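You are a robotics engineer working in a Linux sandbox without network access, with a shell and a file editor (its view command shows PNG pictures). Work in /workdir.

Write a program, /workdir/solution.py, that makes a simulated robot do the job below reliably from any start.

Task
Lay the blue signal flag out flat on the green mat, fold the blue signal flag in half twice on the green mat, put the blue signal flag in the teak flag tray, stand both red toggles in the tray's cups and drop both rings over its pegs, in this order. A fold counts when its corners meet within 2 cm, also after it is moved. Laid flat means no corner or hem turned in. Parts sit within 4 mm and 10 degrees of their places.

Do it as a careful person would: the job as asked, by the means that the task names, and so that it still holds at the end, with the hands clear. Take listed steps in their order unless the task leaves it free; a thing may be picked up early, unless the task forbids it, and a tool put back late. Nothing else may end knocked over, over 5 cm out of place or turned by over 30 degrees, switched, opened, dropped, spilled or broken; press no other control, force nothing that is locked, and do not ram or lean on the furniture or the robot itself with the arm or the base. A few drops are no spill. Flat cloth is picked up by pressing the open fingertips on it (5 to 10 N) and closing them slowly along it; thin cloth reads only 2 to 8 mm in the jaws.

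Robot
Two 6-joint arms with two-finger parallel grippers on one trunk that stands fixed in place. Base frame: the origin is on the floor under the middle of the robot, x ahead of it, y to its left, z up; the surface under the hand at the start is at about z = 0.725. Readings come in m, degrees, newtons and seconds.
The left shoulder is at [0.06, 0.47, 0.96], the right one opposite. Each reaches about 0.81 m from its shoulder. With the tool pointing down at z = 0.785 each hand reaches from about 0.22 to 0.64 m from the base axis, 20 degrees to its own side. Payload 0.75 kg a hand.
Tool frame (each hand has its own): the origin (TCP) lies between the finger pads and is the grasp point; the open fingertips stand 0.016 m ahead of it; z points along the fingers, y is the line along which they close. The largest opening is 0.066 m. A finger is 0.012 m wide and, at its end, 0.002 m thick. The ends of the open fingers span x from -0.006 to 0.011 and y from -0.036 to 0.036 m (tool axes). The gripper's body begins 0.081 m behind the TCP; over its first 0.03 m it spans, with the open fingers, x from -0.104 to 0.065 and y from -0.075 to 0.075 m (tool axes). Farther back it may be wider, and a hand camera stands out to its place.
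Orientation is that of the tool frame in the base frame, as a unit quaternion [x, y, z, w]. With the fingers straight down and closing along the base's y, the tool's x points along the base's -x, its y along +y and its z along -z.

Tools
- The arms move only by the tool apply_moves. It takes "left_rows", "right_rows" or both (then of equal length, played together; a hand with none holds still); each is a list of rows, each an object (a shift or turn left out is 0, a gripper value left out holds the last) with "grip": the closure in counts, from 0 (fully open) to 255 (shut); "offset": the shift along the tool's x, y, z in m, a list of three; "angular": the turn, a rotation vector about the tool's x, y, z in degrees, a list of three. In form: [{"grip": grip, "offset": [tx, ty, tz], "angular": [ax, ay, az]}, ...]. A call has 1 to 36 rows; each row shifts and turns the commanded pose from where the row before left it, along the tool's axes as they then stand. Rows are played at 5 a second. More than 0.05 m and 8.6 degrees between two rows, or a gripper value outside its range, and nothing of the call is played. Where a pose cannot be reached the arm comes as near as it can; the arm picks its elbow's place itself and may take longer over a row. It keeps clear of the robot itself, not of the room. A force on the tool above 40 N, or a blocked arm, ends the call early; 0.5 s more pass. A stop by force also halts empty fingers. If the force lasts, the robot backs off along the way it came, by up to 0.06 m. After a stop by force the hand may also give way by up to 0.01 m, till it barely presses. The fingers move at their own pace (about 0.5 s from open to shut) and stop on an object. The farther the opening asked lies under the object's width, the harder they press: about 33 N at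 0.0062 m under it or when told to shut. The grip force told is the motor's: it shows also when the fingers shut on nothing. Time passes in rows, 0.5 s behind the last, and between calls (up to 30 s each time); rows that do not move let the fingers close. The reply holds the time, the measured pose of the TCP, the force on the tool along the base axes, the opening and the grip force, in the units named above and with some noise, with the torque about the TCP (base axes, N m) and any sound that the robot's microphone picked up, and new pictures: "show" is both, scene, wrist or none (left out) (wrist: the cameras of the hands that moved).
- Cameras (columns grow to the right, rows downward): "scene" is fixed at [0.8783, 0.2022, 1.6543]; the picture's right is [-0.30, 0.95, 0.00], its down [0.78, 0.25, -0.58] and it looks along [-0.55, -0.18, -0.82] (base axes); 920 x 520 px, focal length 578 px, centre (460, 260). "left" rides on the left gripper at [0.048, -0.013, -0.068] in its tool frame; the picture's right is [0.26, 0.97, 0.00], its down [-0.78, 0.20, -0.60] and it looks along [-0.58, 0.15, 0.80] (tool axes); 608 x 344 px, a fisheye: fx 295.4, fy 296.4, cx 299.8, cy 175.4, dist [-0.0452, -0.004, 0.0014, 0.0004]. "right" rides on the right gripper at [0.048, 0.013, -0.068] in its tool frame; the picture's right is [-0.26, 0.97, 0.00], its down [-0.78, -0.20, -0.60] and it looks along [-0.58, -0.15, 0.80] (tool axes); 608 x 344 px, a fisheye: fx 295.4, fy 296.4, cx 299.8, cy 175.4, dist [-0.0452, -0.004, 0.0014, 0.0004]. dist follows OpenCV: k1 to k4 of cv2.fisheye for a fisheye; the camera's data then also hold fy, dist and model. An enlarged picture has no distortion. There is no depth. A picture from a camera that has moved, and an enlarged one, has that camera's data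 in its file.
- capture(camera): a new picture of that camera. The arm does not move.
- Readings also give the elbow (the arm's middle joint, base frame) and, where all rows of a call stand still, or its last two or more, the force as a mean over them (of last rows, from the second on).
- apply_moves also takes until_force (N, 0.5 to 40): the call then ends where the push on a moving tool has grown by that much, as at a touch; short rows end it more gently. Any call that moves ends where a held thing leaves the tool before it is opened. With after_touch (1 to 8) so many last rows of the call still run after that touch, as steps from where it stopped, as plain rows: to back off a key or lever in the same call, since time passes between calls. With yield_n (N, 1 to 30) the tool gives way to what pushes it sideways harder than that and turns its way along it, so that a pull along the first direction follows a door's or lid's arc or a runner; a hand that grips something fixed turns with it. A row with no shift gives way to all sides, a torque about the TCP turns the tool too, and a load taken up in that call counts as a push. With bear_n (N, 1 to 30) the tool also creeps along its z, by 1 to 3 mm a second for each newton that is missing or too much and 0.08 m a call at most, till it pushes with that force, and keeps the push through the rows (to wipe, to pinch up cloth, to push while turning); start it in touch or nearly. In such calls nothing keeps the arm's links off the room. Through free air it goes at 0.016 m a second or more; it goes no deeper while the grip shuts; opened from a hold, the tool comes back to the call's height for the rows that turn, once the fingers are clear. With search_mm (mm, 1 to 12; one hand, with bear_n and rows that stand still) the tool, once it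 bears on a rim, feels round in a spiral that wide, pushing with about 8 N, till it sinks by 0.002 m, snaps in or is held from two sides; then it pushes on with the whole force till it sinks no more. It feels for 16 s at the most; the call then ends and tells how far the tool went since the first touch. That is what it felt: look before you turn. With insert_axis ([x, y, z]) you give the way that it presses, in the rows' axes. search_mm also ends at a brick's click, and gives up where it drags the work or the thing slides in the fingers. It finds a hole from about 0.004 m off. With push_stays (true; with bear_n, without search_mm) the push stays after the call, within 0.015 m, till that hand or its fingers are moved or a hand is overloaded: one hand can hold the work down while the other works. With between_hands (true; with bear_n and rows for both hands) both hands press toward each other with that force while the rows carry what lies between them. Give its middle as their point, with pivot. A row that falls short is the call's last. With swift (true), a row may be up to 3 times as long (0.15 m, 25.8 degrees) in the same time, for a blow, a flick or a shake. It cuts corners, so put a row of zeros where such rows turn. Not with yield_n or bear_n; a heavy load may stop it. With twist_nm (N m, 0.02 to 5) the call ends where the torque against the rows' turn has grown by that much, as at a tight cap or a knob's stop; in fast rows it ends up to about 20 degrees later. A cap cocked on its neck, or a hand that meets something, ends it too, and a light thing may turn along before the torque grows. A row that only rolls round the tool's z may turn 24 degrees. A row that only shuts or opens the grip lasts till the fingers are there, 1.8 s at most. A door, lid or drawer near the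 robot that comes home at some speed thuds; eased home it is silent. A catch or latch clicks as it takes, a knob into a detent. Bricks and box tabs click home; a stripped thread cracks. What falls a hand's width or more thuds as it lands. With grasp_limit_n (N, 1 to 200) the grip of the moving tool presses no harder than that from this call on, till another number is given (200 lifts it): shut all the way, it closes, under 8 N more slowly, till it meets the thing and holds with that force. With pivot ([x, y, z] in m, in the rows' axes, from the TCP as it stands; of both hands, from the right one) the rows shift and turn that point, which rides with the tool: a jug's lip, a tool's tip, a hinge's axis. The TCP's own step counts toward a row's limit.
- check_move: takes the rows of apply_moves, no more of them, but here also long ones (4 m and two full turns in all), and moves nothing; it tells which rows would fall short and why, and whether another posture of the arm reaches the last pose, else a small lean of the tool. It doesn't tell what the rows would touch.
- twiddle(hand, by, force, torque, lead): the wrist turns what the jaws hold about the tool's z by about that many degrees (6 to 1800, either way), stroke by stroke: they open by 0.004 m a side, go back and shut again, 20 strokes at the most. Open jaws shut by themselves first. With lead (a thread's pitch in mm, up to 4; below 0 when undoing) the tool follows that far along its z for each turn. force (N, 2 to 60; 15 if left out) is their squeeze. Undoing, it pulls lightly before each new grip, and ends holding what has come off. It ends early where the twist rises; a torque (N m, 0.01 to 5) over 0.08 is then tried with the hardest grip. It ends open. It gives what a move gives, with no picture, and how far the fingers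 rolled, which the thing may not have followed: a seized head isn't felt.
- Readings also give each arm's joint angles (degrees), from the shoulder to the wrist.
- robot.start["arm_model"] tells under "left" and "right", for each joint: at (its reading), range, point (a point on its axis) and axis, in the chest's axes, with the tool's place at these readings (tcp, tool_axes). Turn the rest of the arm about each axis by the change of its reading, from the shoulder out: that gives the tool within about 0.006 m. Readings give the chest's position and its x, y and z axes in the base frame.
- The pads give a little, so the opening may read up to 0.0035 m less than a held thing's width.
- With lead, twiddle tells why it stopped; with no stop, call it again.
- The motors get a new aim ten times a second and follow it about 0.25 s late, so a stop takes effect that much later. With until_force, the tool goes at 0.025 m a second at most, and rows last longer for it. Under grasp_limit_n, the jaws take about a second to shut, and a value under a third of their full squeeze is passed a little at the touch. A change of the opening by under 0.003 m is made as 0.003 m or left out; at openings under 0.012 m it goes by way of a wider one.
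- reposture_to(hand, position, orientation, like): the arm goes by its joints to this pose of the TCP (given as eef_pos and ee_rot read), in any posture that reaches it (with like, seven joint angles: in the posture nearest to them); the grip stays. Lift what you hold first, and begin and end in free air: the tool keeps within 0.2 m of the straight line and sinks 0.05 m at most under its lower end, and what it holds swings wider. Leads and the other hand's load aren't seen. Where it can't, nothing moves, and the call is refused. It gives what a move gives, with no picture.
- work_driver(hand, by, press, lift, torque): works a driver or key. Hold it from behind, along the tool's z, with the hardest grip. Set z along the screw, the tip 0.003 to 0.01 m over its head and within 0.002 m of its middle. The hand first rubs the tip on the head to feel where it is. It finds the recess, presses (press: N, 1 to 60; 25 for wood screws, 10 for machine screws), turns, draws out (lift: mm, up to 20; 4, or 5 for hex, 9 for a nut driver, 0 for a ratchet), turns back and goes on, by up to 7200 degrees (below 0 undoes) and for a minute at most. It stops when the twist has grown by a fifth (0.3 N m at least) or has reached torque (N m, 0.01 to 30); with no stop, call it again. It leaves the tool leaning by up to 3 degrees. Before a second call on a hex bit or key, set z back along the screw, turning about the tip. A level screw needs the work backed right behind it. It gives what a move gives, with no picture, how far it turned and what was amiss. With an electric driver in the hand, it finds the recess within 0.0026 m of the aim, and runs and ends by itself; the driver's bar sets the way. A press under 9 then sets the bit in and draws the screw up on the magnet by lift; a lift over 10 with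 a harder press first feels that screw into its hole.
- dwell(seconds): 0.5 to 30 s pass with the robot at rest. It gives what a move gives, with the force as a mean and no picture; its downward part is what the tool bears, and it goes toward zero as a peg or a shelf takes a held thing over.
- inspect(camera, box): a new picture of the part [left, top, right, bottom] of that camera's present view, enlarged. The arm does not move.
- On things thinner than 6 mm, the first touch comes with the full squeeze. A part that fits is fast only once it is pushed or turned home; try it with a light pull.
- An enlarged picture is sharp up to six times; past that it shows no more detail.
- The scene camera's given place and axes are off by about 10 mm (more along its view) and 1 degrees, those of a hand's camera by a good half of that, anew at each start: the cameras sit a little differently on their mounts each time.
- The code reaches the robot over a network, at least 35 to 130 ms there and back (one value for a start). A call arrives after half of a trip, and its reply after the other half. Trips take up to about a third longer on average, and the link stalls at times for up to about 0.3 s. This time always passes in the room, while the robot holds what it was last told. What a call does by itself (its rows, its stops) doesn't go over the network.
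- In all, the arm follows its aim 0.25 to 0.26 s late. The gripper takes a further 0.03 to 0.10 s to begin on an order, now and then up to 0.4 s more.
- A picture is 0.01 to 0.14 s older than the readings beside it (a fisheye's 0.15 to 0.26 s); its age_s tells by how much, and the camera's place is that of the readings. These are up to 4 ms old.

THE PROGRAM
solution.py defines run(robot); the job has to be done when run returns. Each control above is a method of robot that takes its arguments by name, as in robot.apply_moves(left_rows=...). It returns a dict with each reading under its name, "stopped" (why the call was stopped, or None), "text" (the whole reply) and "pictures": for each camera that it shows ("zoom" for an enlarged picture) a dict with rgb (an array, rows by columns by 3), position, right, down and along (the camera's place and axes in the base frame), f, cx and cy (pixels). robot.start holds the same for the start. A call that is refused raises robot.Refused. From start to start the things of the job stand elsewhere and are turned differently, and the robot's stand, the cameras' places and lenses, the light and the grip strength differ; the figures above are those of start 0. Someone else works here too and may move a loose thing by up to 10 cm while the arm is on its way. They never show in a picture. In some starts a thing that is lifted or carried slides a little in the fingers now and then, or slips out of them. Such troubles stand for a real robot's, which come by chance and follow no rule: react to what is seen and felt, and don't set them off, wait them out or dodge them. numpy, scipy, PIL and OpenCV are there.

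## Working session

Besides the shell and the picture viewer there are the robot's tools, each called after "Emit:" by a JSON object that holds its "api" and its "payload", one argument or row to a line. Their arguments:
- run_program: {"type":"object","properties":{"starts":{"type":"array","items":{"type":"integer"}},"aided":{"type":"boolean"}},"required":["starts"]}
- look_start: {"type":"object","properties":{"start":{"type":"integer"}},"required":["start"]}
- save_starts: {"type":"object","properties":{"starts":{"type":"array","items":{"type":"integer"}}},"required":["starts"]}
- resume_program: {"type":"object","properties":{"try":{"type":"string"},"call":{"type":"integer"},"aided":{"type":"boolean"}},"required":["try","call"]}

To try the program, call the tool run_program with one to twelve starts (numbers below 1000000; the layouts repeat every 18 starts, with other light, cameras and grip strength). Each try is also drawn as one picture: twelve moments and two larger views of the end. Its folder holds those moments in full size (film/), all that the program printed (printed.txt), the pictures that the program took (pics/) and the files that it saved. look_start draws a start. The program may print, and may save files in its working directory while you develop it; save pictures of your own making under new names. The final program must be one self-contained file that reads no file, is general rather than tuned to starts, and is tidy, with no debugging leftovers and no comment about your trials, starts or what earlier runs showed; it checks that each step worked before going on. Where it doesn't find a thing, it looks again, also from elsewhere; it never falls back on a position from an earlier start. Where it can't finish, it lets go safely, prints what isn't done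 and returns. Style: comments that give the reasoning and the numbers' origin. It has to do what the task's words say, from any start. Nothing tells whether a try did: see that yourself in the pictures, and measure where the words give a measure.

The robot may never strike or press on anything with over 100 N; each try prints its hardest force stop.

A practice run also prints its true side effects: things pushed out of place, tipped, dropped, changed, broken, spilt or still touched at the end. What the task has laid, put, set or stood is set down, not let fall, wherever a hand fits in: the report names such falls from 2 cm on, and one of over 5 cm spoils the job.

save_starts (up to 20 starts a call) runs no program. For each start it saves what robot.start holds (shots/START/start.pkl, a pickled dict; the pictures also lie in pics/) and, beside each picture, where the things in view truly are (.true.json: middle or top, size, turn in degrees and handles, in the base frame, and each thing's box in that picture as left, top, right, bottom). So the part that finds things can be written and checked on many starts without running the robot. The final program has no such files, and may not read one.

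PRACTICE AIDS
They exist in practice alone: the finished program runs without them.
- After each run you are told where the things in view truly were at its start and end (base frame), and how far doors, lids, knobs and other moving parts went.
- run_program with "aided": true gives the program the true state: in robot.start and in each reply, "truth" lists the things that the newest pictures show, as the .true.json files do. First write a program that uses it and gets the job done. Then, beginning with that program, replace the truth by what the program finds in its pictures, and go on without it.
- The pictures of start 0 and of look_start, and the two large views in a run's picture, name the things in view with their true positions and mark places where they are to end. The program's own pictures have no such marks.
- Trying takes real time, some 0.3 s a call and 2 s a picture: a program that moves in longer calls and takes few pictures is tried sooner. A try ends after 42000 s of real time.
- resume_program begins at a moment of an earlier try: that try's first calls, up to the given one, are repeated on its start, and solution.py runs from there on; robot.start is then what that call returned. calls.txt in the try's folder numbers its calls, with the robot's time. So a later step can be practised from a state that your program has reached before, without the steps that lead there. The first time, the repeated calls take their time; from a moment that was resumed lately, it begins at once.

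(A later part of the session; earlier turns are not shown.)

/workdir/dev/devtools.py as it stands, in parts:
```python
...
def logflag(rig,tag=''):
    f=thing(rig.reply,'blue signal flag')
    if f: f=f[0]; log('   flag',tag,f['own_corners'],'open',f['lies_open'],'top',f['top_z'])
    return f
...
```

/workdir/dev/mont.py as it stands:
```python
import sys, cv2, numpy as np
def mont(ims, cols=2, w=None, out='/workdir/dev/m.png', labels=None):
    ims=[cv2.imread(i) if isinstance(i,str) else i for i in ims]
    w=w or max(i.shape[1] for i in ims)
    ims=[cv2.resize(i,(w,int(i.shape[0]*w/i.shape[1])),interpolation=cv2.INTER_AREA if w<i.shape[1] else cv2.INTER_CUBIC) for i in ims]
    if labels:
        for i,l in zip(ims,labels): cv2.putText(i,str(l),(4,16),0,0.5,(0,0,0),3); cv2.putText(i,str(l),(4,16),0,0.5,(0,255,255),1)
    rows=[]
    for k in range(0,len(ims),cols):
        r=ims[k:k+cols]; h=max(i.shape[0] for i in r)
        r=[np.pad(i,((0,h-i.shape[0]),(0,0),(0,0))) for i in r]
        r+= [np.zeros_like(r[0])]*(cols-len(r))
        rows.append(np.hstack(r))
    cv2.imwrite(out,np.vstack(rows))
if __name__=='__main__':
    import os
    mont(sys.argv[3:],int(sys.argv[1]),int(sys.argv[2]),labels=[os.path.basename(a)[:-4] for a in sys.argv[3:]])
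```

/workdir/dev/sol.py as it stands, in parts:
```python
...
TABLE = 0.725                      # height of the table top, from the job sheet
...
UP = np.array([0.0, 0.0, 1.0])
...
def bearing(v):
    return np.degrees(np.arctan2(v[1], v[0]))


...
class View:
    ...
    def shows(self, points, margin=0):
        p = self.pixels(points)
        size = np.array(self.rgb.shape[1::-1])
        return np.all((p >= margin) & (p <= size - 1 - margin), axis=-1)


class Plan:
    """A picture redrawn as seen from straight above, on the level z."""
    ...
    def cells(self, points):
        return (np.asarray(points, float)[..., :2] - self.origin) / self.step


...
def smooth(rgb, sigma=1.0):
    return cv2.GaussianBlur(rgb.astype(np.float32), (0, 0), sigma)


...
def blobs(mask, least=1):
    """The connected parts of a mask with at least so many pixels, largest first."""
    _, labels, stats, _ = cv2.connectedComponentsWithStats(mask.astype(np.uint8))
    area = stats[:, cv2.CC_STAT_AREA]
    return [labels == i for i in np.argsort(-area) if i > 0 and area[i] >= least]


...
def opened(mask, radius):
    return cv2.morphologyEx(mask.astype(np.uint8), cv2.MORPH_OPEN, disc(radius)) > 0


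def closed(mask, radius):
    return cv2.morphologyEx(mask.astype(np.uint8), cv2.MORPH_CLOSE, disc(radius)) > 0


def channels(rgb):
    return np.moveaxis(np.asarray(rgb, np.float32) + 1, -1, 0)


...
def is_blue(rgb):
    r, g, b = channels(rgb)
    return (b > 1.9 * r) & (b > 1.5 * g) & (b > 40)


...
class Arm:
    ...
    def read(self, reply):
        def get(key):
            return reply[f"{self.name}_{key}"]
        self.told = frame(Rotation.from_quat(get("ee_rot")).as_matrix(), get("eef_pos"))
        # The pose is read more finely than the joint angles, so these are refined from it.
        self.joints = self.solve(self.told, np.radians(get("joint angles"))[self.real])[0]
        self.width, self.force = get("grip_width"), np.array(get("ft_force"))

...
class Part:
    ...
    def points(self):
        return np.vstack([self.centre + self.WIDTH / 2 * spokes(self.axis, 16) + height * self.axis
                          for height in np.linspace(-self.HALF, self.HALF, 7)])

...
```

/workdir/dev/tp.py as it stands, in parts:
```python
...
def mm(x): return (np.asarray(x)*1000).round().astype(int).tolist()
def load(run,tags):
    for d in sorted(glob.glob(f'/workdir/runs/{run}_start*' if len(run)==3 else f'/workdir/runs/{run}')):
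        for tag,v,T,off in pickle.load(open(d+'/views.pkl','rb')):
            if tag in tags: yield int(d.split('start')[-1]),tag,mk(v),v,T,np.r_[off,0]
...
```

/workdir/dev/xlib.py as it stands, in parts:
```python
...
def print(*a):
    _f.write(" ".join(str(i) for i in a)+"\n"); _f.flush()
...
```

```bash
cd /workdir; cat dev/tp.py; python3 /tmp/td.py 058 058:256:1 058:256:2 058:257:2 058:258:0 058:258:1 058:258:3 058:259:1 058:259:3 058:260:3 | cut -c1-200
```

```text
import sys,glob,pickle,time,re,json; sys.path.insert(0,'/workdir/dev')
from mont import mont
exec('\n\n'.join(open(f).read() for f in sorted(glob.glob('/workdir/src/*.py'))))
NOTE=[]
def dbg(kind,*a):
    if kind=='log': NOTE.append(' '.join(map(str,a)).replace('np.float64',''))
def note():
    s='; '.join(NOTE); NOTE.clear(); return s
def mk(d):
    v=View.__new__(View); v.rgb=d['rgb'].astype(np.float32); v.focal=d['focal']; v.centre=d['centre']; v.dist=d['dist']; v.pose=d['pose']; v.eye=v.pose[:3,3]; return v
np.set_printoptions(suppress=True,linewidth=200,precision=3)
def mm(x): return (np.asarray(x)*1000).round().astype(int).tolist()
def load(run,tags):
    for d in sorted(glob.glob(f'/workdir/runs/{run}_start*' if len(run)==3 else f'/workdir/runs/{run}')):
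        for tag,v,T,off in pickle.load(open(d+'/views.pkl','rb')):
            if tag in tags: yield int(d.split('start')[-1]),tag,mk(v),v,T,np.r_[off,0]
def things(T,name,off): return [(np.array(t['centre'])+off,t) for t in T if t['name']==name]
058 252:0 r 55 H 31 S 32 W [[8, 0], [13, -7]] B [[-16, 7]] true [[9, 1, 5], [-16, 8, 6], [-3, 2, 0], [10, -10, 13]] 
058 252:1 r 55 H 4 S 0 W [[-2, 0]] B [] true [[0, 3, 4], [-2, -1, 2], [-1, -1, 0], [2, -1, 0]] 
058 252:2 r 78 H 6 S 5 W [[5, -1]] B [[1, -5]] true [[0, 3, 12], [-2, -3, 9], [-2, 0, 8], [4, -1, 8]] 
058 253:0 r 49 H 19 S 0 W [[6, 5]] B [] true [[6, 5, 7], [3, 1, 3], [3, -4, 1], [-12, -1, 13]] under
058 253:1 r 49 H 10 S 0 W [[1, 1]] B [] true [[3, 4, 1], [1, 2, 2], [1, -3, 1], [-3, -4, 16]] under
058 253:2 r 45 H 12 S 0 W [[5, 2]] B [] true [[5, 5, 10], [0, 0, 11], [0, -4, 10], [-5, -1, 20]] under
058 254:0 r 36 H 18 S 0 W [[10, 3]] B [] true [[12, 0, 2], [-7, 2, 1], [-5, 3, 1], [-1, -6, 22]] under
058 254:1 l 39 H 11 S 0 W [[7, 3]] B [] true [[7, 2, 0], [-4, -1, 1], [-3, 0, 0], [0, -1, 14]] under
058 254:2 r 25 H 16 S 0 W [[9, 0]] B [] true [[10, 0, 7], [-5, -3, 7], [-5, 5, 7], [1, 0, 21]] under
058 255:0 r 45 H 32 S 33 W [[7, 0], [12, -5]] B [[-17, 12]] true [[7, -1, 4], [-17, 11, 4], [2, -2, 2], [8, -9, 12]] 
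058 255:1 r 49 H 10 S 7 W [[-1, 3], [3, -2]] B [] true [[0, 5, 2], [-3, 4, 0], [0, -6, 2], [4, -2, 2]] 
058 255:2 r 41 H 13 S 6 W [[-1, 4], [4, 2]] B [] true [[0, 6, 9], [-4, 1, 6], [0, -7, 9], [3, 1, 10]] 
058 256:0 r 44 H 52 S 57 W [[26, 0], [29, -11]] B [[-23, 12]] true [[21, -4, 13], [-23, 14, 3], [-17, 8, 1], [19, -17, 21]] BAD
058 256:1 r 14 H 28 S 0 W [[17, 4]] B [] true [[10, 3, 14], [-6, 11, 2], [-6, 3, 1], [2, -16, 17]] under
058 256:2 r 8 H 44 S 0 W [[20, -5]] B [] true [[12, -4, 19], [-5, 7, 9], [-5, 21, 9], [-2, -23, 25]] BAD
058 256:3 r 26 H 41 S 69 W [[-8, 44], [19, 3]] B [[-40, 39]] true [[12, 1, 19], [-8, 4, 8], [-10, 16, 7], [8, -21, 19]] BAD
058 257:0 r 42 H 25 S 21 W [[9, -3], [11, -8]] B [[-2, 9]] true [[8, -3, 8], [-11, 8, 11], [-4, 7, 11], [6, -11, 16]] 
058 257:1 r 39 H 12 S 9 W [[5, 1], [3, -7]] B [] true [[4, 2, 12], [-5, 2, 8], [-3, 1, 7], [5, -5, 10]] 
058 257:2 r 36 H 22 S 22 W [[11, 6], [8, -8]] B [[-8, 8]] true [[7, 2, 24], [-4, 1, 16], [-8, 8, 14], [6, -10, 21]] 
058 257:3 r 16 H 20 S 31 W [[6, -6]] B [[-8, 6], [-7, -2], [-2, -17], [-9, -24]] true [[7, -2, 13], [-6, 0, 11], [-9, 7, 14], [7, -5, 11]] BAD
058 257:4 r 8 H 16 S 20 W [[4, -3]] B [[-10, 0], [-2, -11], [-9, -18]] true [[8, 3, 6], [-5, -3, 6], [-8, 2, 7], [7, -1, 7]] BAD
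058 257:5 r 19 H 17 S 0 W [[70, 70]] B [] true [[7, 5, 11], [-8, -4, 7], [-7, -3, 6], [7, 4, 11]] BAD
058 258:0 r 38 H 25 S 19 W [[9, 3]] B [[-9, 9]] true [[8, 3, 6], [1, -2, 3], [-9, 11, 3], [0, -12, 17]] 
058 258:1 r 40 H 18 S 15 W [[8, 0]] B [[-6, 6]] true [[7, 1, 5], [-2, -2, 1], [-6, 8, 3], [0, -8, 9]] 
058 258:2 r 41 H 28 S 8 W [[3, 4]] B [[-4, 7]] true [[4, 6, 1], [-6, 1, 1], [-4, 9, 0], [5, -17, 8]] under
058 258:3 r 22 H 42 S 21 W [[4, -1]] B [[-7, 17]] true [[8, 2, 7], [-3, 3, 6], [-4, 19, 9], [-1, -23, 19]] under
058 258:4 r 19 H 47 S 18 W [[5, 7]] B [[-12, 13]] true [[10, 10, 9], [-2, 5, 8], [-8, 16, 8], [1, -30, 6]] under
058 258:5 r 29 H 44 S 73 W [[-44, 61], [-3, 9]] B [[-5, -1]] true [[0, 13, 9], [0, 2, 7], [-10, 13, 7], [10, -26, 8]] BAD
058 259:0 l 53 H 44 S 42 W [[-7, 12]] B [[25, -17]] true [[-8, 12, 5], [-14, 5, 1], [24, -18, 1], [-3, 2, 12]] 
058 259:1 l 57 H 17 S 12 W [[-2, 1]] B [[9, 2]] true [[-1, -1, 15], [-9, 1, 1], [9, 1, 1], [1, -1, 15]] 
058 259:2 l 53 H 19 S 11 W [[1, 5]] B [[9, -3]] true [[1, 6, 6], [-10, -7, 1], [9, -4, 1], [1, 5, 6]] under
058 259:3 r 76 H 25 S 18 W [[-8, 3]] B [[8, -5]] true [[-1, 7, 13], [-8, -11, 7], [15, 0, 7], [-4, 4, 12]] BAD
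058 259:4 r 72 H 23 S 5 W [[-12, -4], [-7, -5]] B [] true [[7, 3, 11], [-8, -13, 7], [9, 3, 7], [-8, 6, 10]] BAD
058 260:0 r 42 H 21 S 22 W [[7, 8]] B [[8, -15]] true [[4, 8, 7], [-5, 5, 3], [7, -12, 1], [-7, 0, 13]] 
058 260:1 r 46 H 18 S 16 W [[10, 7]] B [[9, -8]] true [[2, 3, 25], [-4, 6, 3], [10, -6, 2], [-8, -2, 27]] BAD
058 260:2 r 49 H 19 S 15 W [[1, 7], [6, 1]] B [[9, -6]] true [[0, 3, 4], [-3, 2, 1], [11, -3, 2], [-8, -1, 24]] 
058 260:3 r 32 H 29 S 31 W [[4, 17]] B [[8, -14]] true [[0, 8, 10], [-1, 0, 6], [11, -15, 6], [-8, 7, 32]] BAD
058 260:4 r 31 H 22 S 12 W [[4, 8]] B [[3, 1], [7, -4]] true [[2, 2, 7], [-3, -5, 7], [10, -5, 7], [-9, 7, 15]] under
058 261:0 l 52 H 26 S 26 W [[-9, 6]] B [[0, 2], [16, -3]] true [[-9, 7, 7], [-1, 2, 3], [15, -4, 1], [-3, -4, 14]] 
058 261:1 l 55 H 6 S 60 W [[-2, -1]] B [[-55, 6], [5, 1]] true [[-1, 0, 12], [-2, 0, 2], [3, 1, 2], [-2, -2, 13]] BAD
058 261:2 r 77 H 15 S 10 W [[2, 4], [8, -3]] B [] true [[0, 1, 15], [-5, 1, 8], [-1, 6, 8], [5, -8, 20]] 
058 262:0 r 43 H 41 S 0 W [[8, 14]] B [] true [[9, 15, 4], [-5, -24, 1], [3, -3, 1], [-7, 11, 15]] under
058 262:1 r 42 H 39 S 0 W [[7, 11]] B [] true [[9, 12, 2], [-8, -23, 5], [0, -3, 0], [-2, 14, 1]] under
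058 262:2 r 41 H 43 S 19 W [[4, 13]] B [[0, -5]] true [[7, 15, 7], [-5, -26, 12], [3, -3, 6], [-5, 14, 7]] under
058 263:0 l 46 H 22 S 22 W [[-7, 3]] B [[-2, 6], [13, -6]] true [[-6, 4, 6], [-2, 5, 5], [13, -8, 1], [-5, -2, 12]] 
058 263:1 l 47 H 4 S 0 W [[-2, 0]] B [] true [[-1, 1, 9], [1, 2, 3], [1, -1, 0], [-2, -2, 12]] 
058 263:2 r 58 H 10 S 5 W [[-4, 3]] B [[1, 0]] true [[-3, 0, 19], [4, -1, 12], [5, 2, 6], [-4, -2, 19]] 
```

View /workdir/dev/m.png

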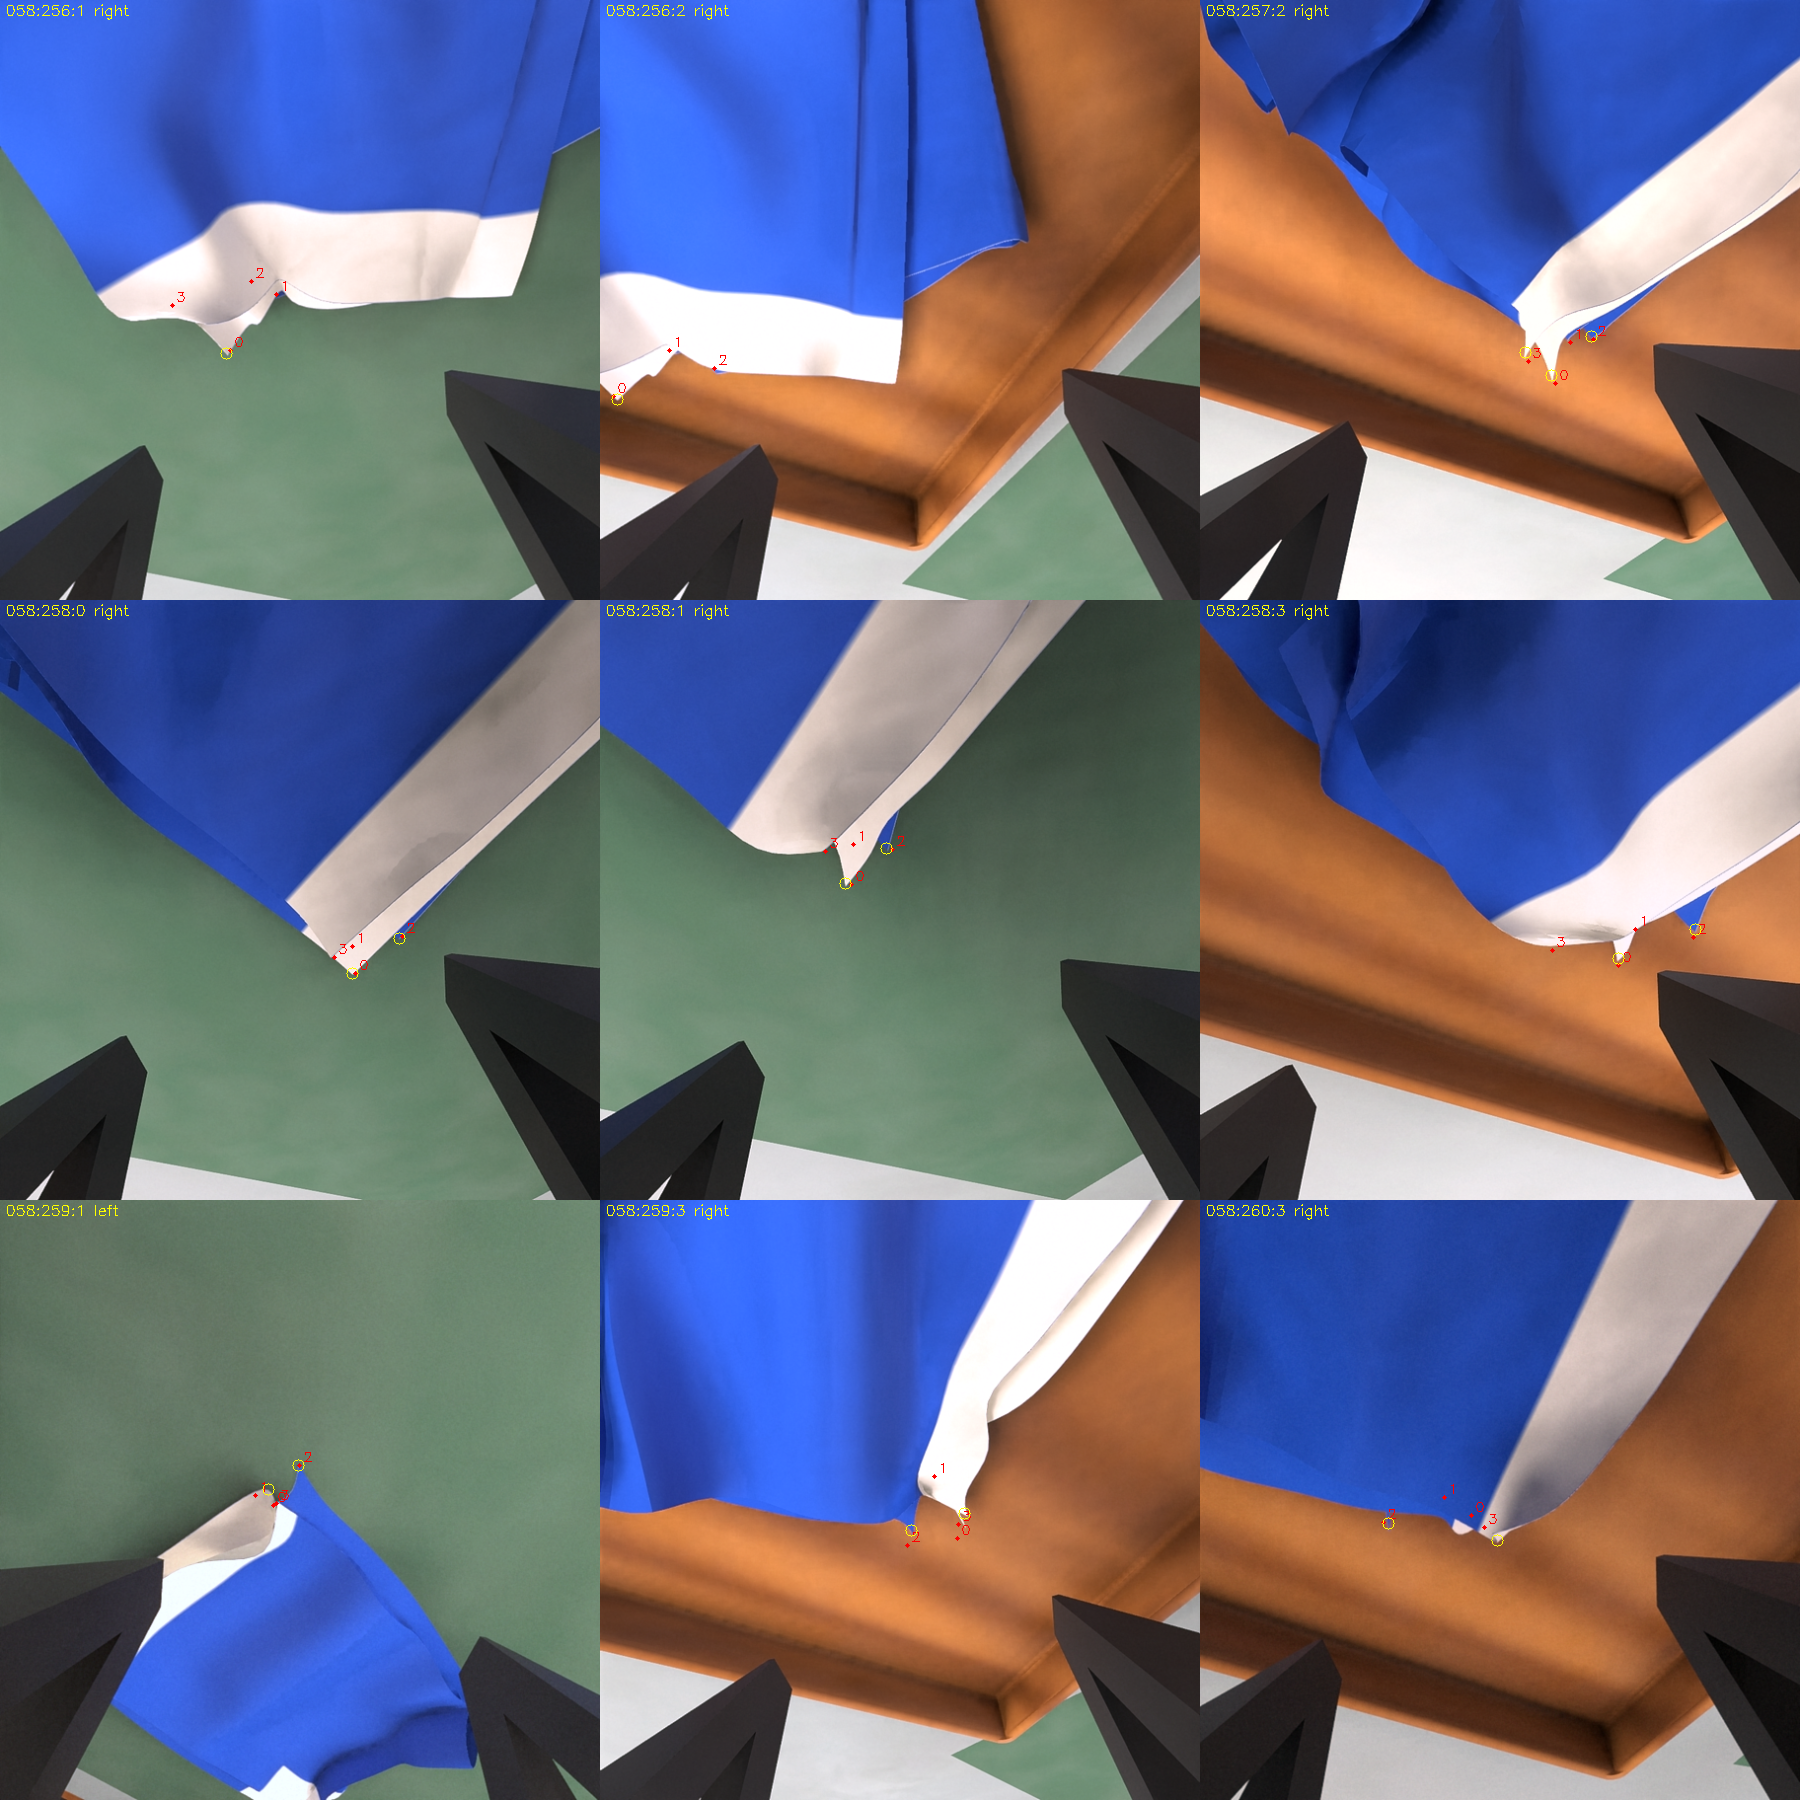

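```bash
cd /workdir; for r in 040 041 042 043 044 045 046 047 054 057 058; do echo "$r: $(cat runs/${r}_start*/log.txt 2>/dev/null | grep '^P FOLD1' | sed 's/.*L short.in.z//; s/ at .*//' | awk -F'R' '{print $2}' | sed 's/\] \[.*/]/' | tr -d ' ' | tr '\n' ' ')"; done; ls dev; cat dev/e_flag.py; for s in 253 256 257 258 259 260; do grep -n -E 'inspect|capture' runs/058_start$s/calls.txt | awk -F'[ :]+' '{print}' | head -0; done; head -5 runs/058_start258/calls.txt
```

```text
040: 
041: 
042: 
043: 
044: [2,0] [6,0] [4,-1] [6,-5] [1,0] [0,-1] [2,-1] [7,-2] [7,2] [8,0] [2,-1] [1,-1] 
045: [-2,0] [4,-3] [-8,4] [11,-5] [6,-1] [1,-4] [2,1] [10,-5] [-14,2] [8,-2] [-11,-17] [10,-5] 
046: [1,0] [-6,-1] [-5,3] [7,1] [1,2] [-1,1] [2,1] [-1,1] [-5,4] [-1,2] 
047: [-5,0] [0,1] [-1,3] [3,1] [-1,3] [-4,2] [-14,7] [-7,4] [-1,3] [-3,2] [-4,4] [-1,4] 
054: [-3,3] [-3,0] [-6,2] [2,3] [-2,1] [-2,1] [-3,3] [4,5] [-2,9] [-4,6] [-5,2] 
057: [-1,1] [-1,0] [1,1] [6,-6] [-3,-3] [11,-3] [0,1] [-4,4] [-4,1] [7,-3] [-3,-2] [-16,-18] 
058: [3,-3] [14,-1] [1,-1] [-3,-1] [9,-6] [4,-4] [7,-2] [-1,-3] [7,-3] [0,-6] [-2,-19] [-1,1] 
__pycache__
an12.py
beam.py
build.py
cal
cal1.pkl
cal1.py
cal2.py
cal3.py
cal4.py
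cal5.py
carve.py
chain.py
col.py
devtools.py
dry10.py
dry6.py
dry7.py
dry8.py
dry9.py
e_ab.py
e_flag.py
e_lift.py
e_pinch.py
e_time.py
f1.py
fake.py
full.py
g1.py
g2.py
gaps.sh
hull.npy
last.sh
layouts.png
layouts.py
lint.py
m.png
m1.png
meas.py
mont.py
p1.py
p2.py
p3.py
plan2.py
r12.npy
replay.py
sheet.py
sheet0.png
sheet1.png
sheet2.png
show.sh
sol.py
stiff.py
stiff2.py
t_cal.py
t_corner.py
t_hair.py
t_side.py
t_tray.py
tp.py
variant.txt
vis.py
x1.py
x10.py
x11.py
x12.py
x13.py
x14.py
x15.py
x16.py
x17.py
x18.py
x2.py
x3.py
x4.py
x5.py
x6.py
x7.py
x8.py
x9.py
xc2.py
xc3.py
xcommon.py
xlib.py
y1.py
y10.py
y2.py
y3.py
y4.py
y4_old.py
y5.py
y6.py
y7.py
y8.py
y9.py
ycommon.py
z1.py
z2.py
zcommon.py
@guarded
def run(robot):
    rig,mat=begin(robot)
    keeper=TrayKeeper(rig)
    middle=fold_flag(rig,mat,keeper)
    stow_flag(rig,keeper,middle)
    shape(rig,'STOWED')
1 1.7 s apply_moves
2 4.0 s apply_moves
3 7.0 s apply_moves
4 10.5 s apply_moves
5 12.5 s apply_moves
```

```bash
cd /workdir; for s in 252 253 254 255 256 257 258 259 260 261 262 263; do cp runs/058_start$s/cal.pkl dev/cal/$s.pkl; t=$(grep -m1 '^Q FOLD2' runs/058_start$s/log.txt | awk '{print substr($3,2)}'); echo "$s t=$t: $(awk -v t=$t '$2>t-1.6 && $2<t+1.5 {printf "%s ", $0"|"}' runs/058_start$s/calls.txt)"; done; cat src/46_tray_sight.py src/50_tray.py; cat src/10_geom.py | sed -n 95,230p
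```

```text
252 t=114: 69 113.2 s apply_moves| 70 114.5 s apply_moves| 
253 t=135: 86 134.6 s apply_moves| 
254 t=129: 88 127.8 s apply_moves| 89 129.1 s apply_moves| 
255 t=109: 68 107.8 s apply_moves| 69 108.9 s apply_moves| 
256 t=129: 86 128.7 s apply_moves| 
257 t=138: 94 136.7 s apply_moves| 95 138.2 s apply_moves| 
258 t=127: 86 126.0 s apply_moves| 87 127.4 s apply_moves| 
259 t=123: 70 121.7 s apply_moves| 71 123.0 s apply_moves| 
260 t=128: 86 127.7 s apply_moves| 
261 t=112: 71 110.6 s apply_moves| 72 111.9 s apply_moves| 
262 t=142: 102 140.8 s apply_moves| 103 142.2 s apply_moves| 
263 t=105: 69 104.0 s apply_moves| 70 105.2 s apply_moves| 
# ---------------------------------------------------------------- seeing rigid things

class Outline:
    """The rim of a mask in a picture, as points where its rays meet the table."""

    def __init__(self, view, mask, is_ground, depth=0.0):
        """Only those rims count behind which the mask goes on for the given depth."""
        p, n = edges(smooth(255 * mask, 1.2), 25)
        size = np.array(mask.shape[::-1])
        keep = np.all((p > 5) & (p < size - 6), axis=1) & is_ground(sample(smooth(view.rgb), p - 4 * n))
        points = view.on_level(p, TABLE)
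        if depth:
            along = unit(view.on_level(p + n[:, ::-1] * [-1, 1], TABLE) - points)
            keep &= sample(mask * 1.0, view.pixels(points + depth * np.cross(UP, along))) > 0.5
        self.points = points[keep][::2, :2]
        self.eye = view.eye

    def misses(self, body):
        """How far each point lies outside the shadow that a convex body casts from the camera."""
        shadow = self.eye + (body - self.eye) * ((TABLE - self.eye[2]) / (body[:, 2:] - self.eye[2]))
        hull = shadow[cv2.convexHull(shadow[:, :2].astype(np.float32), returnPoints=False)[:, 0], :2]
        normals = unit((np.roll(hull, -1, 0) - hull)[:, ::-1] * [1, -1])
        return (self.points @ normals.T - np.sum(hull * normals, 1)).max(1)


def fit_body(outlines, body, guess, scales):
    """The numbers for which body(numbers) fits the outlines, and the share of points that agree."""
    def misses(x):
        return np.concatenate([o.misses(body(x)) for o in outlines])
    x = np.array(guess, float)
    if len(misses(x)) < 15:
        return x, 0.0
    for scale in scales:
        x = least_squares(misses, x, loss="cauchy", f_scale=scale, x_scale="jac", max_nfev=25).x
    return x, np.mean(np.abs(misses(x)) < 2 * scales[-1])


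def box_corners(low, high):
    return np.array(list(itertools.product(*zip(low, high))), float)


class Tray:
    """The tray's place: middle x, y and turn. Its axes are ahead (away from its ledge) and left.

    All its measures were taken from close pictures.
    """
    BODY = np.vstack([box_corners([-0.0925, -0.125, 0], [0.1425, 0.125, 0.032]),
                      box_corners([-0.1425, -0.123, 0], [-0.0925, 0.123, 0.006])])
    FLOOR = 0.006                  # the top of its floor and of its ledge
    SEATS = 0.010                  # the height at which toggles and rings rest
    INSIDE = np.array([0.025, 0.0, FLOOR])
    HALF_INSIDE = np.array([0.1115, 0.119])
    CUPS = np.array([[-0.1155, 0.033, 0.023], [-0.1155, 0.093, 0.023]])
    PEGS = np.array([[-0.1155, -0.093, 0.033], [-0.1155, -0.033, 0.033]])

    def __init__(self, place):
        self.place = np.array(place, float)
        self.pose = frame(turn(UP * self.place[2]), at(self.place, TABLE))
        self.yaw = np.degrees(self.place[2])

    def world(self, points):
        return apply(self.pose, points)

    def holds(self, points, margin=0.0):
        """Whether the points lie within its walls."""
        own = apply(inverse(self.pose), points) - self.INSIDE
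        return np.all(np.abs(own[..., :2]) < self.HALF_INSIDE + margin, axis=-1)

    def seen(self, views):
        """The tray as these pictures show it near this place, or None."""
        def is_ground(rgb):
            return ~is_wood(rgb) & (is_green(rgb) | (rgb.min(-1) > 70))
        outlines = []
        for view in views:
            wood = opened(closed(is_wood(smooth(view.rgb)), 2), 2)
            # The table has a wooden rim too, but that is narrower than 35 mm.
            outline = Outline(view, wood, is_ground, 0.035)
            outline.points = outline.points[np.abs(outline.misses(self.world(self.BODY))) < 0.11]
            outlines.append(outline)
        place, share = fit_body(outlines, lambda x: Tray(x).world(self.BODY), self.place,
                                (0.03, 0.008, 0.002))
        # Its outline is nearly square, so a fit may slip round by a quarter turn.
        return Tray(place) if share > 0.45 and abs(place[2] - self.place[2]) < np.radians(40) else None


def wooden_things(view):
    """The plan points of each wooden thing on the table, the largest first."""
    plan = Plan(view, (0.47, 0.0), np.array([0.28, 0.6]), TABLE + 0.01, 0.003)
    wood = opened(closed(is_wood(smooth(plan.rgb)), 2), 6)
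    return [plan.points[part] for part in blobs(wood, 600)]


def rough_tray(view):
    things = wooden_things(view)
    # The tray covers 0.07 m2, four times as much as the board.
    if not things or len(things[0]) * 0.003 ** 2 < 0.027:
        return None
    middle, _, angle = cv2.minAreaRect(things[0][:, :2].astype(np.float32))
    return Tray([*middle, np.radians(wrapped(angle, 90))]).seen([view])
# ---------------------------------------------------------------- moving the tray

def resting_place(arm):
    """Out of the other hand's way and out of the scene camera's view of the mat."""
    return tips_at([0.29, arm.side * 0.36, TABLE + 0.16], attitude(0, 0))


def retire(rig, arms):
    away = {arm: resting_place(arm) for arm in arms
            if np.linalg.norm((arm.pose - resting_place(arm))[:3, 3]) > 0.02}
    if away:
        rig.travel(away)


def lookout(arm, target, distance, yaw, lean=0.0):
    """The pose from which the hand camera sees the target just clear of the fingertips."""
    sight = unit([-0.30, arm.side * 0.12, 0.95])
    for tilt in range(0, 40, 3):
        R = tilted(attitude(yaw, lean), -heading(arm.outward(target)), tilt)
        T = frame(R, target - R @ (sight * distance + [0.048, -arm.side * 0.013, -0.068]))
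        if arm.stretch(T) < REACH - 0.02:
            break
    return T


class TrayKeeper:
    """Knows where the tray is, slides it aside for the work and brings it back afterwards."""

    def __init__(self, rig):
        self.rig, self.tray = rig, None
        self.moved = np.zeros(3)       # by the robot; what others do to it is theirs to answer for

    def find(self, closely=True):
        """Look for the tray afresh, and refine what the scene camera shows by the right hand's."""
        rig, arm = self.rig, self.rig.right
        scene = rig.look(rig.scene)
        tray = rough_tray(scene) or self.tray
        if tray is None or closely:
            places = [(0.4, -0.33), (0.4, -0.45)] if tray is None else [tray.world([-0.03, 0, 0])] * 2
            for place, yaw in zip(places, (0, 60)):
                view = rig.peer({arm: lookout(arm, at(place, TABLE), 0.3, yaw, -5)}, jaws={arm: JAW})[arm]
                dbg('keep', rig, 'tray', view)
                guesses = filter(None, (tray, self.tray, rough_tray(view)))
                found = next(filter(None, (guess.seen(views) for guess in guesses
                                           for views in ([scene, view], [view]))), None)
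                if found:
                    break
            else:
                raise Trouble("the tray is not to be found")
            tray = found
        self.tray = tray
        dbg('tray', rig, tray)
        return tray

    def slide(self, change):
        """Take the tray by its right wall and change its place (x, y, turn) by so much."""
        rig, arm = self.rig, self.rig.right
        for _ in range(3):
            before = self.tray
            grasps = [tips_at(tray.world([0.02, -0.122, 0.016]), attitude(tray.yaw))
                      for tray in (before, Tray(before.place + change))]
            rig.travel({arm: shifted(grasps[0], UP * 0.03)}, jaws={arm: 0.03})
            rig.move({arm: grasps[0]}, 0.06)
            rig.hold([arm], 3, jaws={arm: 0})
            dbg('arm', rig, 'wall', arm)
            # The wall is 6 mm thick.
            if arm.width > 0.002:
                rig.move({arm: grasps[1]}, 0.07)
            dbg('arm', rig, 'slid', arm)
            rig.hold([arm], 2, jaws={arm: 0.024})
            self.tray = Tray(before.place + change)
            done = self.find().place - before.place
            self.moved, change = self.moved + done, change - done
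            if np.linalg.norm(change[:2]) < 0.018 and abs(change[2]) < np.radians(12):
                return
        raise Trouble("the tray does not slide as it should")

    def make_room(self, near, right):
        """Clear the flag's place, given by its near and right hems, and the way to the pegs."""
        corners = self.tray.world(Tray.BODY)
        rim = np.linspace(corners[:, None], corners[None], 12).reshape(-1, 3)
        # Beside the near corners the tilted right hand needs 75 mm, elsewhere 30 mm do.
        gaps = np.where(rim[:, 0] < near + 0.13, 0.075, 0.03)
        aside = min(0.0, np.min(right - gaps - rim[:, 1]))
        # Over a peg the hand camera has to stay 25 mm clear of the robot's platform.
        sockets = self.tray.world(np.vstack([Tray.CUPS, Tray.PEGS]))
        ahead = max(0.0, PLATFORM[0] + 0.088 - sockets[:, 0].min())
        if np.hypot(ahead, aside) > 0.008:
            self.slide(np.array([ahead, aside - 0.005 * (aside < 0), 0.0]))

    def put_back(self):
        if np.linalg.norm(self.moved[:2]) > 0.025 or abs(self.moved[2]) > np.radians(15):
            self.find()
            self.slide(-self.moved)

class View:
    """A picture with its lens and the camera's calibrated pose."""

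    def __init__(self, picture, owner, joints=None):
        self.rgb = (np.asarray(picture["rgb"]) * owner.balance).astype(np.float32)
        self.focal = np.array([picture["f"], picture.get("fy", picture["f"])])
        self.centre = np.array([picture["cx"], picture["cy"]]) - 0.5
        self.dist = picture["dist"] if picture.get("model") == "fisheye" else None
        u, _, v = np.linalg.svd(np.array([picture[k] for k in ("right", "down", "along")]).T)
        self.told = frame(u @ v, picture["position"])
        self.owner, self.joints = owner, joints
        self.place()

    def place(self):
        self.pose = self.owner.camera_pose(self.told, self.joints)
        self.eye = self.pose[:3, 3]

    def _bend(self, angle):
        return 1 + sum(k * angle ** (2 * i + 2) for i, k in enumerate(self.dist))

    def own_rays(self, pixels):
        xy = (np.asarray(pixels, float) - self.centre) / self.focal
        if self.dist is None:
            return unit(np.concatenate([xy, np.ones_like(xy[..., :1])], -1))
        angle = bent = np.linalg.norm(xy, axis=-1, keepdims=True)
        for _ in range(8):
            angle = bent / self._bend(angle)
        return np.concatenate([unit(xy) * np.sin(angle), np.cos(angle)], -1)

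    def rays(self, pixels):
        return self.own_rays(pixels) @ self.pose[:3, :3].T

    def on_level(self, pixels, z):
        d = self.rays(pixels)
        return self.eye + d * (z - self.eye[2]) / np.minimum(d[..., 2:], -1e-3)

    def pixels(self, points):
        c = apply(inverse(self.pose), points)
        if self.dist is None:
            return c[..., :2] / np.maximum(c[..., 2:], 1e-3) * self.focal + self.centre
        angle = np.arctan2(np.linalg.norm(c[..., :2], axis=-1, keepdims=True), c[..., 2:])
        return unit(c[..., :2]) * angle * self._bend(angle) * self.focal + self.centre

    def shows(self, points, margin=0):
        p = self.pixels(points)
        size = np.array(self.rgb.shape[1::-1])
        return np.all((p >= margin) & (p <= size - 1 - margin), axis=-1)


class Plan:
    """A picture redrawn as seen from straight above, on the level z."""

    def __init__(self, view, middle, half, z, step=0.001):
        self.step, self.z = step, z
        self.origin = np.asarray(middle[:2], float) - half
        n = np.round(2 * np.broadcast_to(half, 2) / step).astype(int) + 1
        grid = np.stack(np.meshgrid(np.arange(n[0]), np.arange(n[1])), -1)
        self.points = self.world(grid)
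        p = view.pixels(self.points).astype(np.float32)
        self.rgb = cv2.remap(view.rgb, p[..., 0], p[..., 1], cv2.INTER_LINEAR)

    def world(self, cells):
        xy = np.asarray(cells, float) * self.step + self.origin
        return np.concatenate([xy, np.full_like(xy[..., :1], self.z)], -1)

    def cells(self, points):
        return (np.asarray(points, float)[..., :2] - self.origin) / self.step


def sample(image, pixels):
    """Bilinear values of an image at pixel positions."""
    where = [pixels[..., 1], pixels[..., 0]]
    if image.ndim == 2:
        return ndimage.map_coordinates(image, where, order=1, mode="nearest")
    return np.stack([sample(image[..., k], pixels) for k in range(image.shape[2])], -1)


def smooth(rgb, sigma=1.0):
    return cv2.GaussianBlur(rgb.astype(np.float32), (0, 0), sigma)


def edges(grey, least):
    """Sub-pixel edge points of a smooth image, with normals toward the brighter side."""
    gx, gy = cv2.Sobel(grey, cv2.CV_32F, 1, 0) / 8, cv2.Sobel(grey, cv2.CV_32F, 0, 1) / 8
    slope = np.hypot(gx, gy)
    v, u = np.nonzero(slope > least)
    p, n, here = np.c_[u, v].astype(float), unit(np.c_[gx[v, u], gy[v, u]]), slope[v, u]
    a, b = sample(slope, p - n), sample(slope, p + n)
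    crest = (here >= a) & (here > b)
    p += n * (0.5 * (a - b) / np.minimum(a + b - 2 * here, -1e-6))[:, None]
    return p[crest], n[crest]


def blobs(mask, least=1):
    """The connected parts of a mask with at least so many pixels, largest first."""
    _, labels, stats, _ = cv2.connectedComponentsWithStats(mask.astype(np.uint8))
    area = stats[:, cv2.CC_STAT_AREA]
    return [labels == i for i in np.argsort(-area) if i > 0 and area[i] >= least]


def disc(radius):
    return cv2.getStructuringElement(cv2.MORPH_ELLIPSE, (2 * radius + 1, 2 * radius + 1))


def opened(mask, radius):
    return cv2.morphologyEx(mask.astype(np.uint8), cv2.MORPH_OPEN, disc(radius)) > 0


def closed(mask, radius):
    return cv2.morphologyEx(mask.astype(np.uint8), cv2.MORPH_CLOSE, disc(radius)) > 0


def channels(rgb):
    return np.moveaxis(np.asarray(rgb, np.float32) + 1, -1, 0)


# Colours are told by ratios of the channels, which hold under any brightness.
def is_green(rgb):
    r, g, b = channels(rgb)
    return (g > 1.15 * r) & (g > 1.08 * b) & (g > 30)


def is_blue(rgb):
    r, g, b = channels(rgb)
    return (b > 1.9 * r) & (b > 1.5 * g) & (b > 40)


def is_red(rgb):
    r, g, b = channels(rgb)
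    return (r > 2.0 * g) & (r > 1.8 * b) & (g < 1.45 * b + 6) & (r > 50)


def is_wood(rgb):
    r, g, b = channels(rgb)
    return (r > 1.12 * g) & (g > 1.17 * b) & (r > 1.45 * b) & (r > 35)
```

```bash
cd /workdir; cat > /tmp/strip.py <<'E'
import sys
exec(open('/workdir/dev/tp.py').read())
def is_white(rgb):
    r, g, b = channels(rgb)
    return (b > 0.72 * r) & (b < 1.25 * r) & (r > 0.93 * g) & (g > 0.4 * np.percentile(g, 99))
ims=[]
for run in sys.argv[1].split(','):
  for st,tag,v,d,T,off in load(run,['bundle']):
    f=[t for t in T if t['name']=='blue signal flag'][0]; C=np.array(f['own_corners'])+off; m=C.mean(0); c=np.array(f['centre'])+off
    plan=Plan(v,c,0.24,TABLE+0.012,0.002); rgb=smooth(plan.rgb)
    blue=blobs(closed(opened(is_blue(rgb),1)&v.shows(plan.points),3),1500)[0]
    rim=ndimage.binary_dilation(blue,iterations=4)&is_white(rgb)
    parts=blobs(closed(rim,2),20)
    P=plan.points[parts[0]]; along=np.linalg.svd(P-P.mean(0))[2][0]; along*=np.sign(along[0])
    near=P[np.argmax(P@along)]+0.018*np.cross(UP,along)
    cen=plan.points[blue].mean(0)
    print(run,st,len(parts),len(P),'len',mm(np.ptp(P@along)),'strip+45',round(bearing(along)+45),'cen',round(bearing(near-cen)),'true',round(bearing(m-c)),'near err',mm((near-m)[:2]),'to3',mm((near-C[3])[:2]), 'H',mm(np.linalg.norm((C[:,None]-C)[...,:2],axis=2).max()))
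    if str(st) in sys.argv[2:]:
        im=np.clip(plan.rgb[...,::-1],0,255).astype(np.uint8).copy(); im[parts[0]]=(0,0,255); im=cv2.resize(im,None,fx=2,fy=2)
        for p in plan.cells(C)*2: cv2.circle(im,tuple(int(x) for x in p),2,(0,255,255),-1)
        im=np.ascontiguousarray(im[::-1]); cv2.putText(im,f'{st}',(5,15),0,0.5,(0,255,255),1); ims.append(im[60:-60,60:-60])
if ims:
  while len(ims)%6: ims.append(ims[0]*0)
  cv2.imwrite('/workdir/dev/m.png',np.vstack([np.hstack(ims[i:i+6]) for i in range(0,len(ims),6)]))
E
python3 /tmp/strip.py 058 252 256 257 258 259 260 253 261
```

```text
058 252 2 170 len 114 strip+45 45 cen 57 true 55 near err [5, -9] to3 [-5, 1] H 31
058 252 2 158 len 104 strip+45 38 cen 60 true 55 near err [-1, -1] to3 [-3, 0] H 4
058 252 2 159 len 111 strip+45 61 cen 74 true 78 near err [13, -5] to3 [9, -5] H 6
058 253 2 179 len 120 strip+45 46 cen 52 true 49 near err [2, 1] to3 [14, 2] H 19
058 253 2 168 len 113 strip+45 39 cen 52 true 49 near err [0, -1] to3 [3, 3] H 10
058 253 2 187 len 130 strip+45 37 cen 41 true 45 near err [9, -4] to3 [14, -3] H 12
058 254 2 173 len 131 strip+45 30 cen 33 true 36 near err [4, -3] to3 [5, 2] H 18
058 254 2 145 len 110 strip+45 24 cen 38 true 39 near err [2, -2] to3 [2, -1] H 11
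058 254 3 158 len 140 strip+45 3 cen -18 true 25 near err [1, -58] to3 [0, -58] H 16
058 255 2 168 len 113 strip+45 33 cen 44 true 45 near err [4, -7] to3 [-4, 2] H 32
058 255 2 128 len 84 strip+45 28 cen 52 true 49 near err [3, -1] to3 [-1, 1] H 10
058 255 2 144 len 100 strip+45 22 cen 39 true 41 near err [7, -4] to3 [4, -4] H 13
058 256 2 174 len 132 strip+45 24 cen 29 true 44 near err [19, -17] to3 [0, 1] H 52
058 256 2 148 len 118 strip+45 -12 cen -1 true 14 near err [26, -24] to3 [24, -8] H 28
058 256 2 184 len 135 strip+45 -24 cen -40 true 8 near err [-10, -63] to3 [-8, -40] H 44
058 257 2 187 len 122 strip+45 31 cen 39 true 42 near err [3, -10] to3 [-3, 1] H 25
058 257 2 142 len 101 strip+45 24 cen 43 true 39 near err [-1, -3] to3 [-5, 2] H 12
058 257 2 152 len 110 strip+45 20 cen 27 true 36 near err [8, -12] to3 [2, -3] H 22
058 258 2 180 len 118 strip+45 27 cen 39 true 38 near err [-2, -8] to3 [-2, 4] H 25
058 258 2 154 len 117 strip+45 20 cen 31 true 41 near err [17, -17] to3 [11, -1] H 28
058 258 2 143 len 122 strip+45 -2 cen -1 true 22 near err [9, -34] to3 [10, -11] H 42
058 259 2 184 len 122 strip+45 45 cen 61 true 53 near err [-5, 7] to3 [-2, 5] H 44
058 259 2 135 len 93 strip+45 34 cen 66 true 53 near err [-13, 1] to3 [-14, -4] H 19
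058 259 2 148 len 123 strip+45 70 cen 79 true 76 near err [0, 11] to3 [4, 7] H 25
058 260 2 208 len 131 strip+45 38 cen 44 true 42 near err [3, 10] to3 [10, 10] H 21
058 260 2 191 len 124 strip+45 49 cen 55 true 49 near err [0, 18] to3 [8, 19] H 19
058 260 3 203 len 134 strip+45 39 cen 38 true 32 near err [5, 21] to3 [14, 14] H 29
058 261 2 188 len 115 strip+45 49 cen 63 true 52 near err [-5, 15] to3 [-1, 19] H 26
058 261 2 168 len 112 strip+45 44 cen 60 true 55 near err [-4, 1] to3 [-3, 3] H 6
058 261 2 206 len 154 strip+45 49 cen 13 true 77 near err [55, -78] to3 [50, -70] H 15
058 262 2 195 len 122 strip+45 43 cen 50 true 43 near err [4, 13] to3 [11, 2] H 41
058 262 2 164 len 108 strip+45 37 cen 53 true 42 near err [-2, 17] to3 [0, 3] H 39
058 262 2 164 len 109 strip+45 41 cen 52 true 41 near err [-3, 18] to3 [2, 4] H 43
058 263 2 186 len 126 strip+45 40 cen 55 true 46 near err [-3, 13] to3 [2, 15] H 22
058 263 3 98 len 58 strip+45 -15 cen -114 true 47 near err [-88, -134] to3 [-86, -133] H 4
058 263 3 180 len 121 strip+45 48 cen 63 true 58 near err [-3, 16] to3 [1, 18] H 10
```

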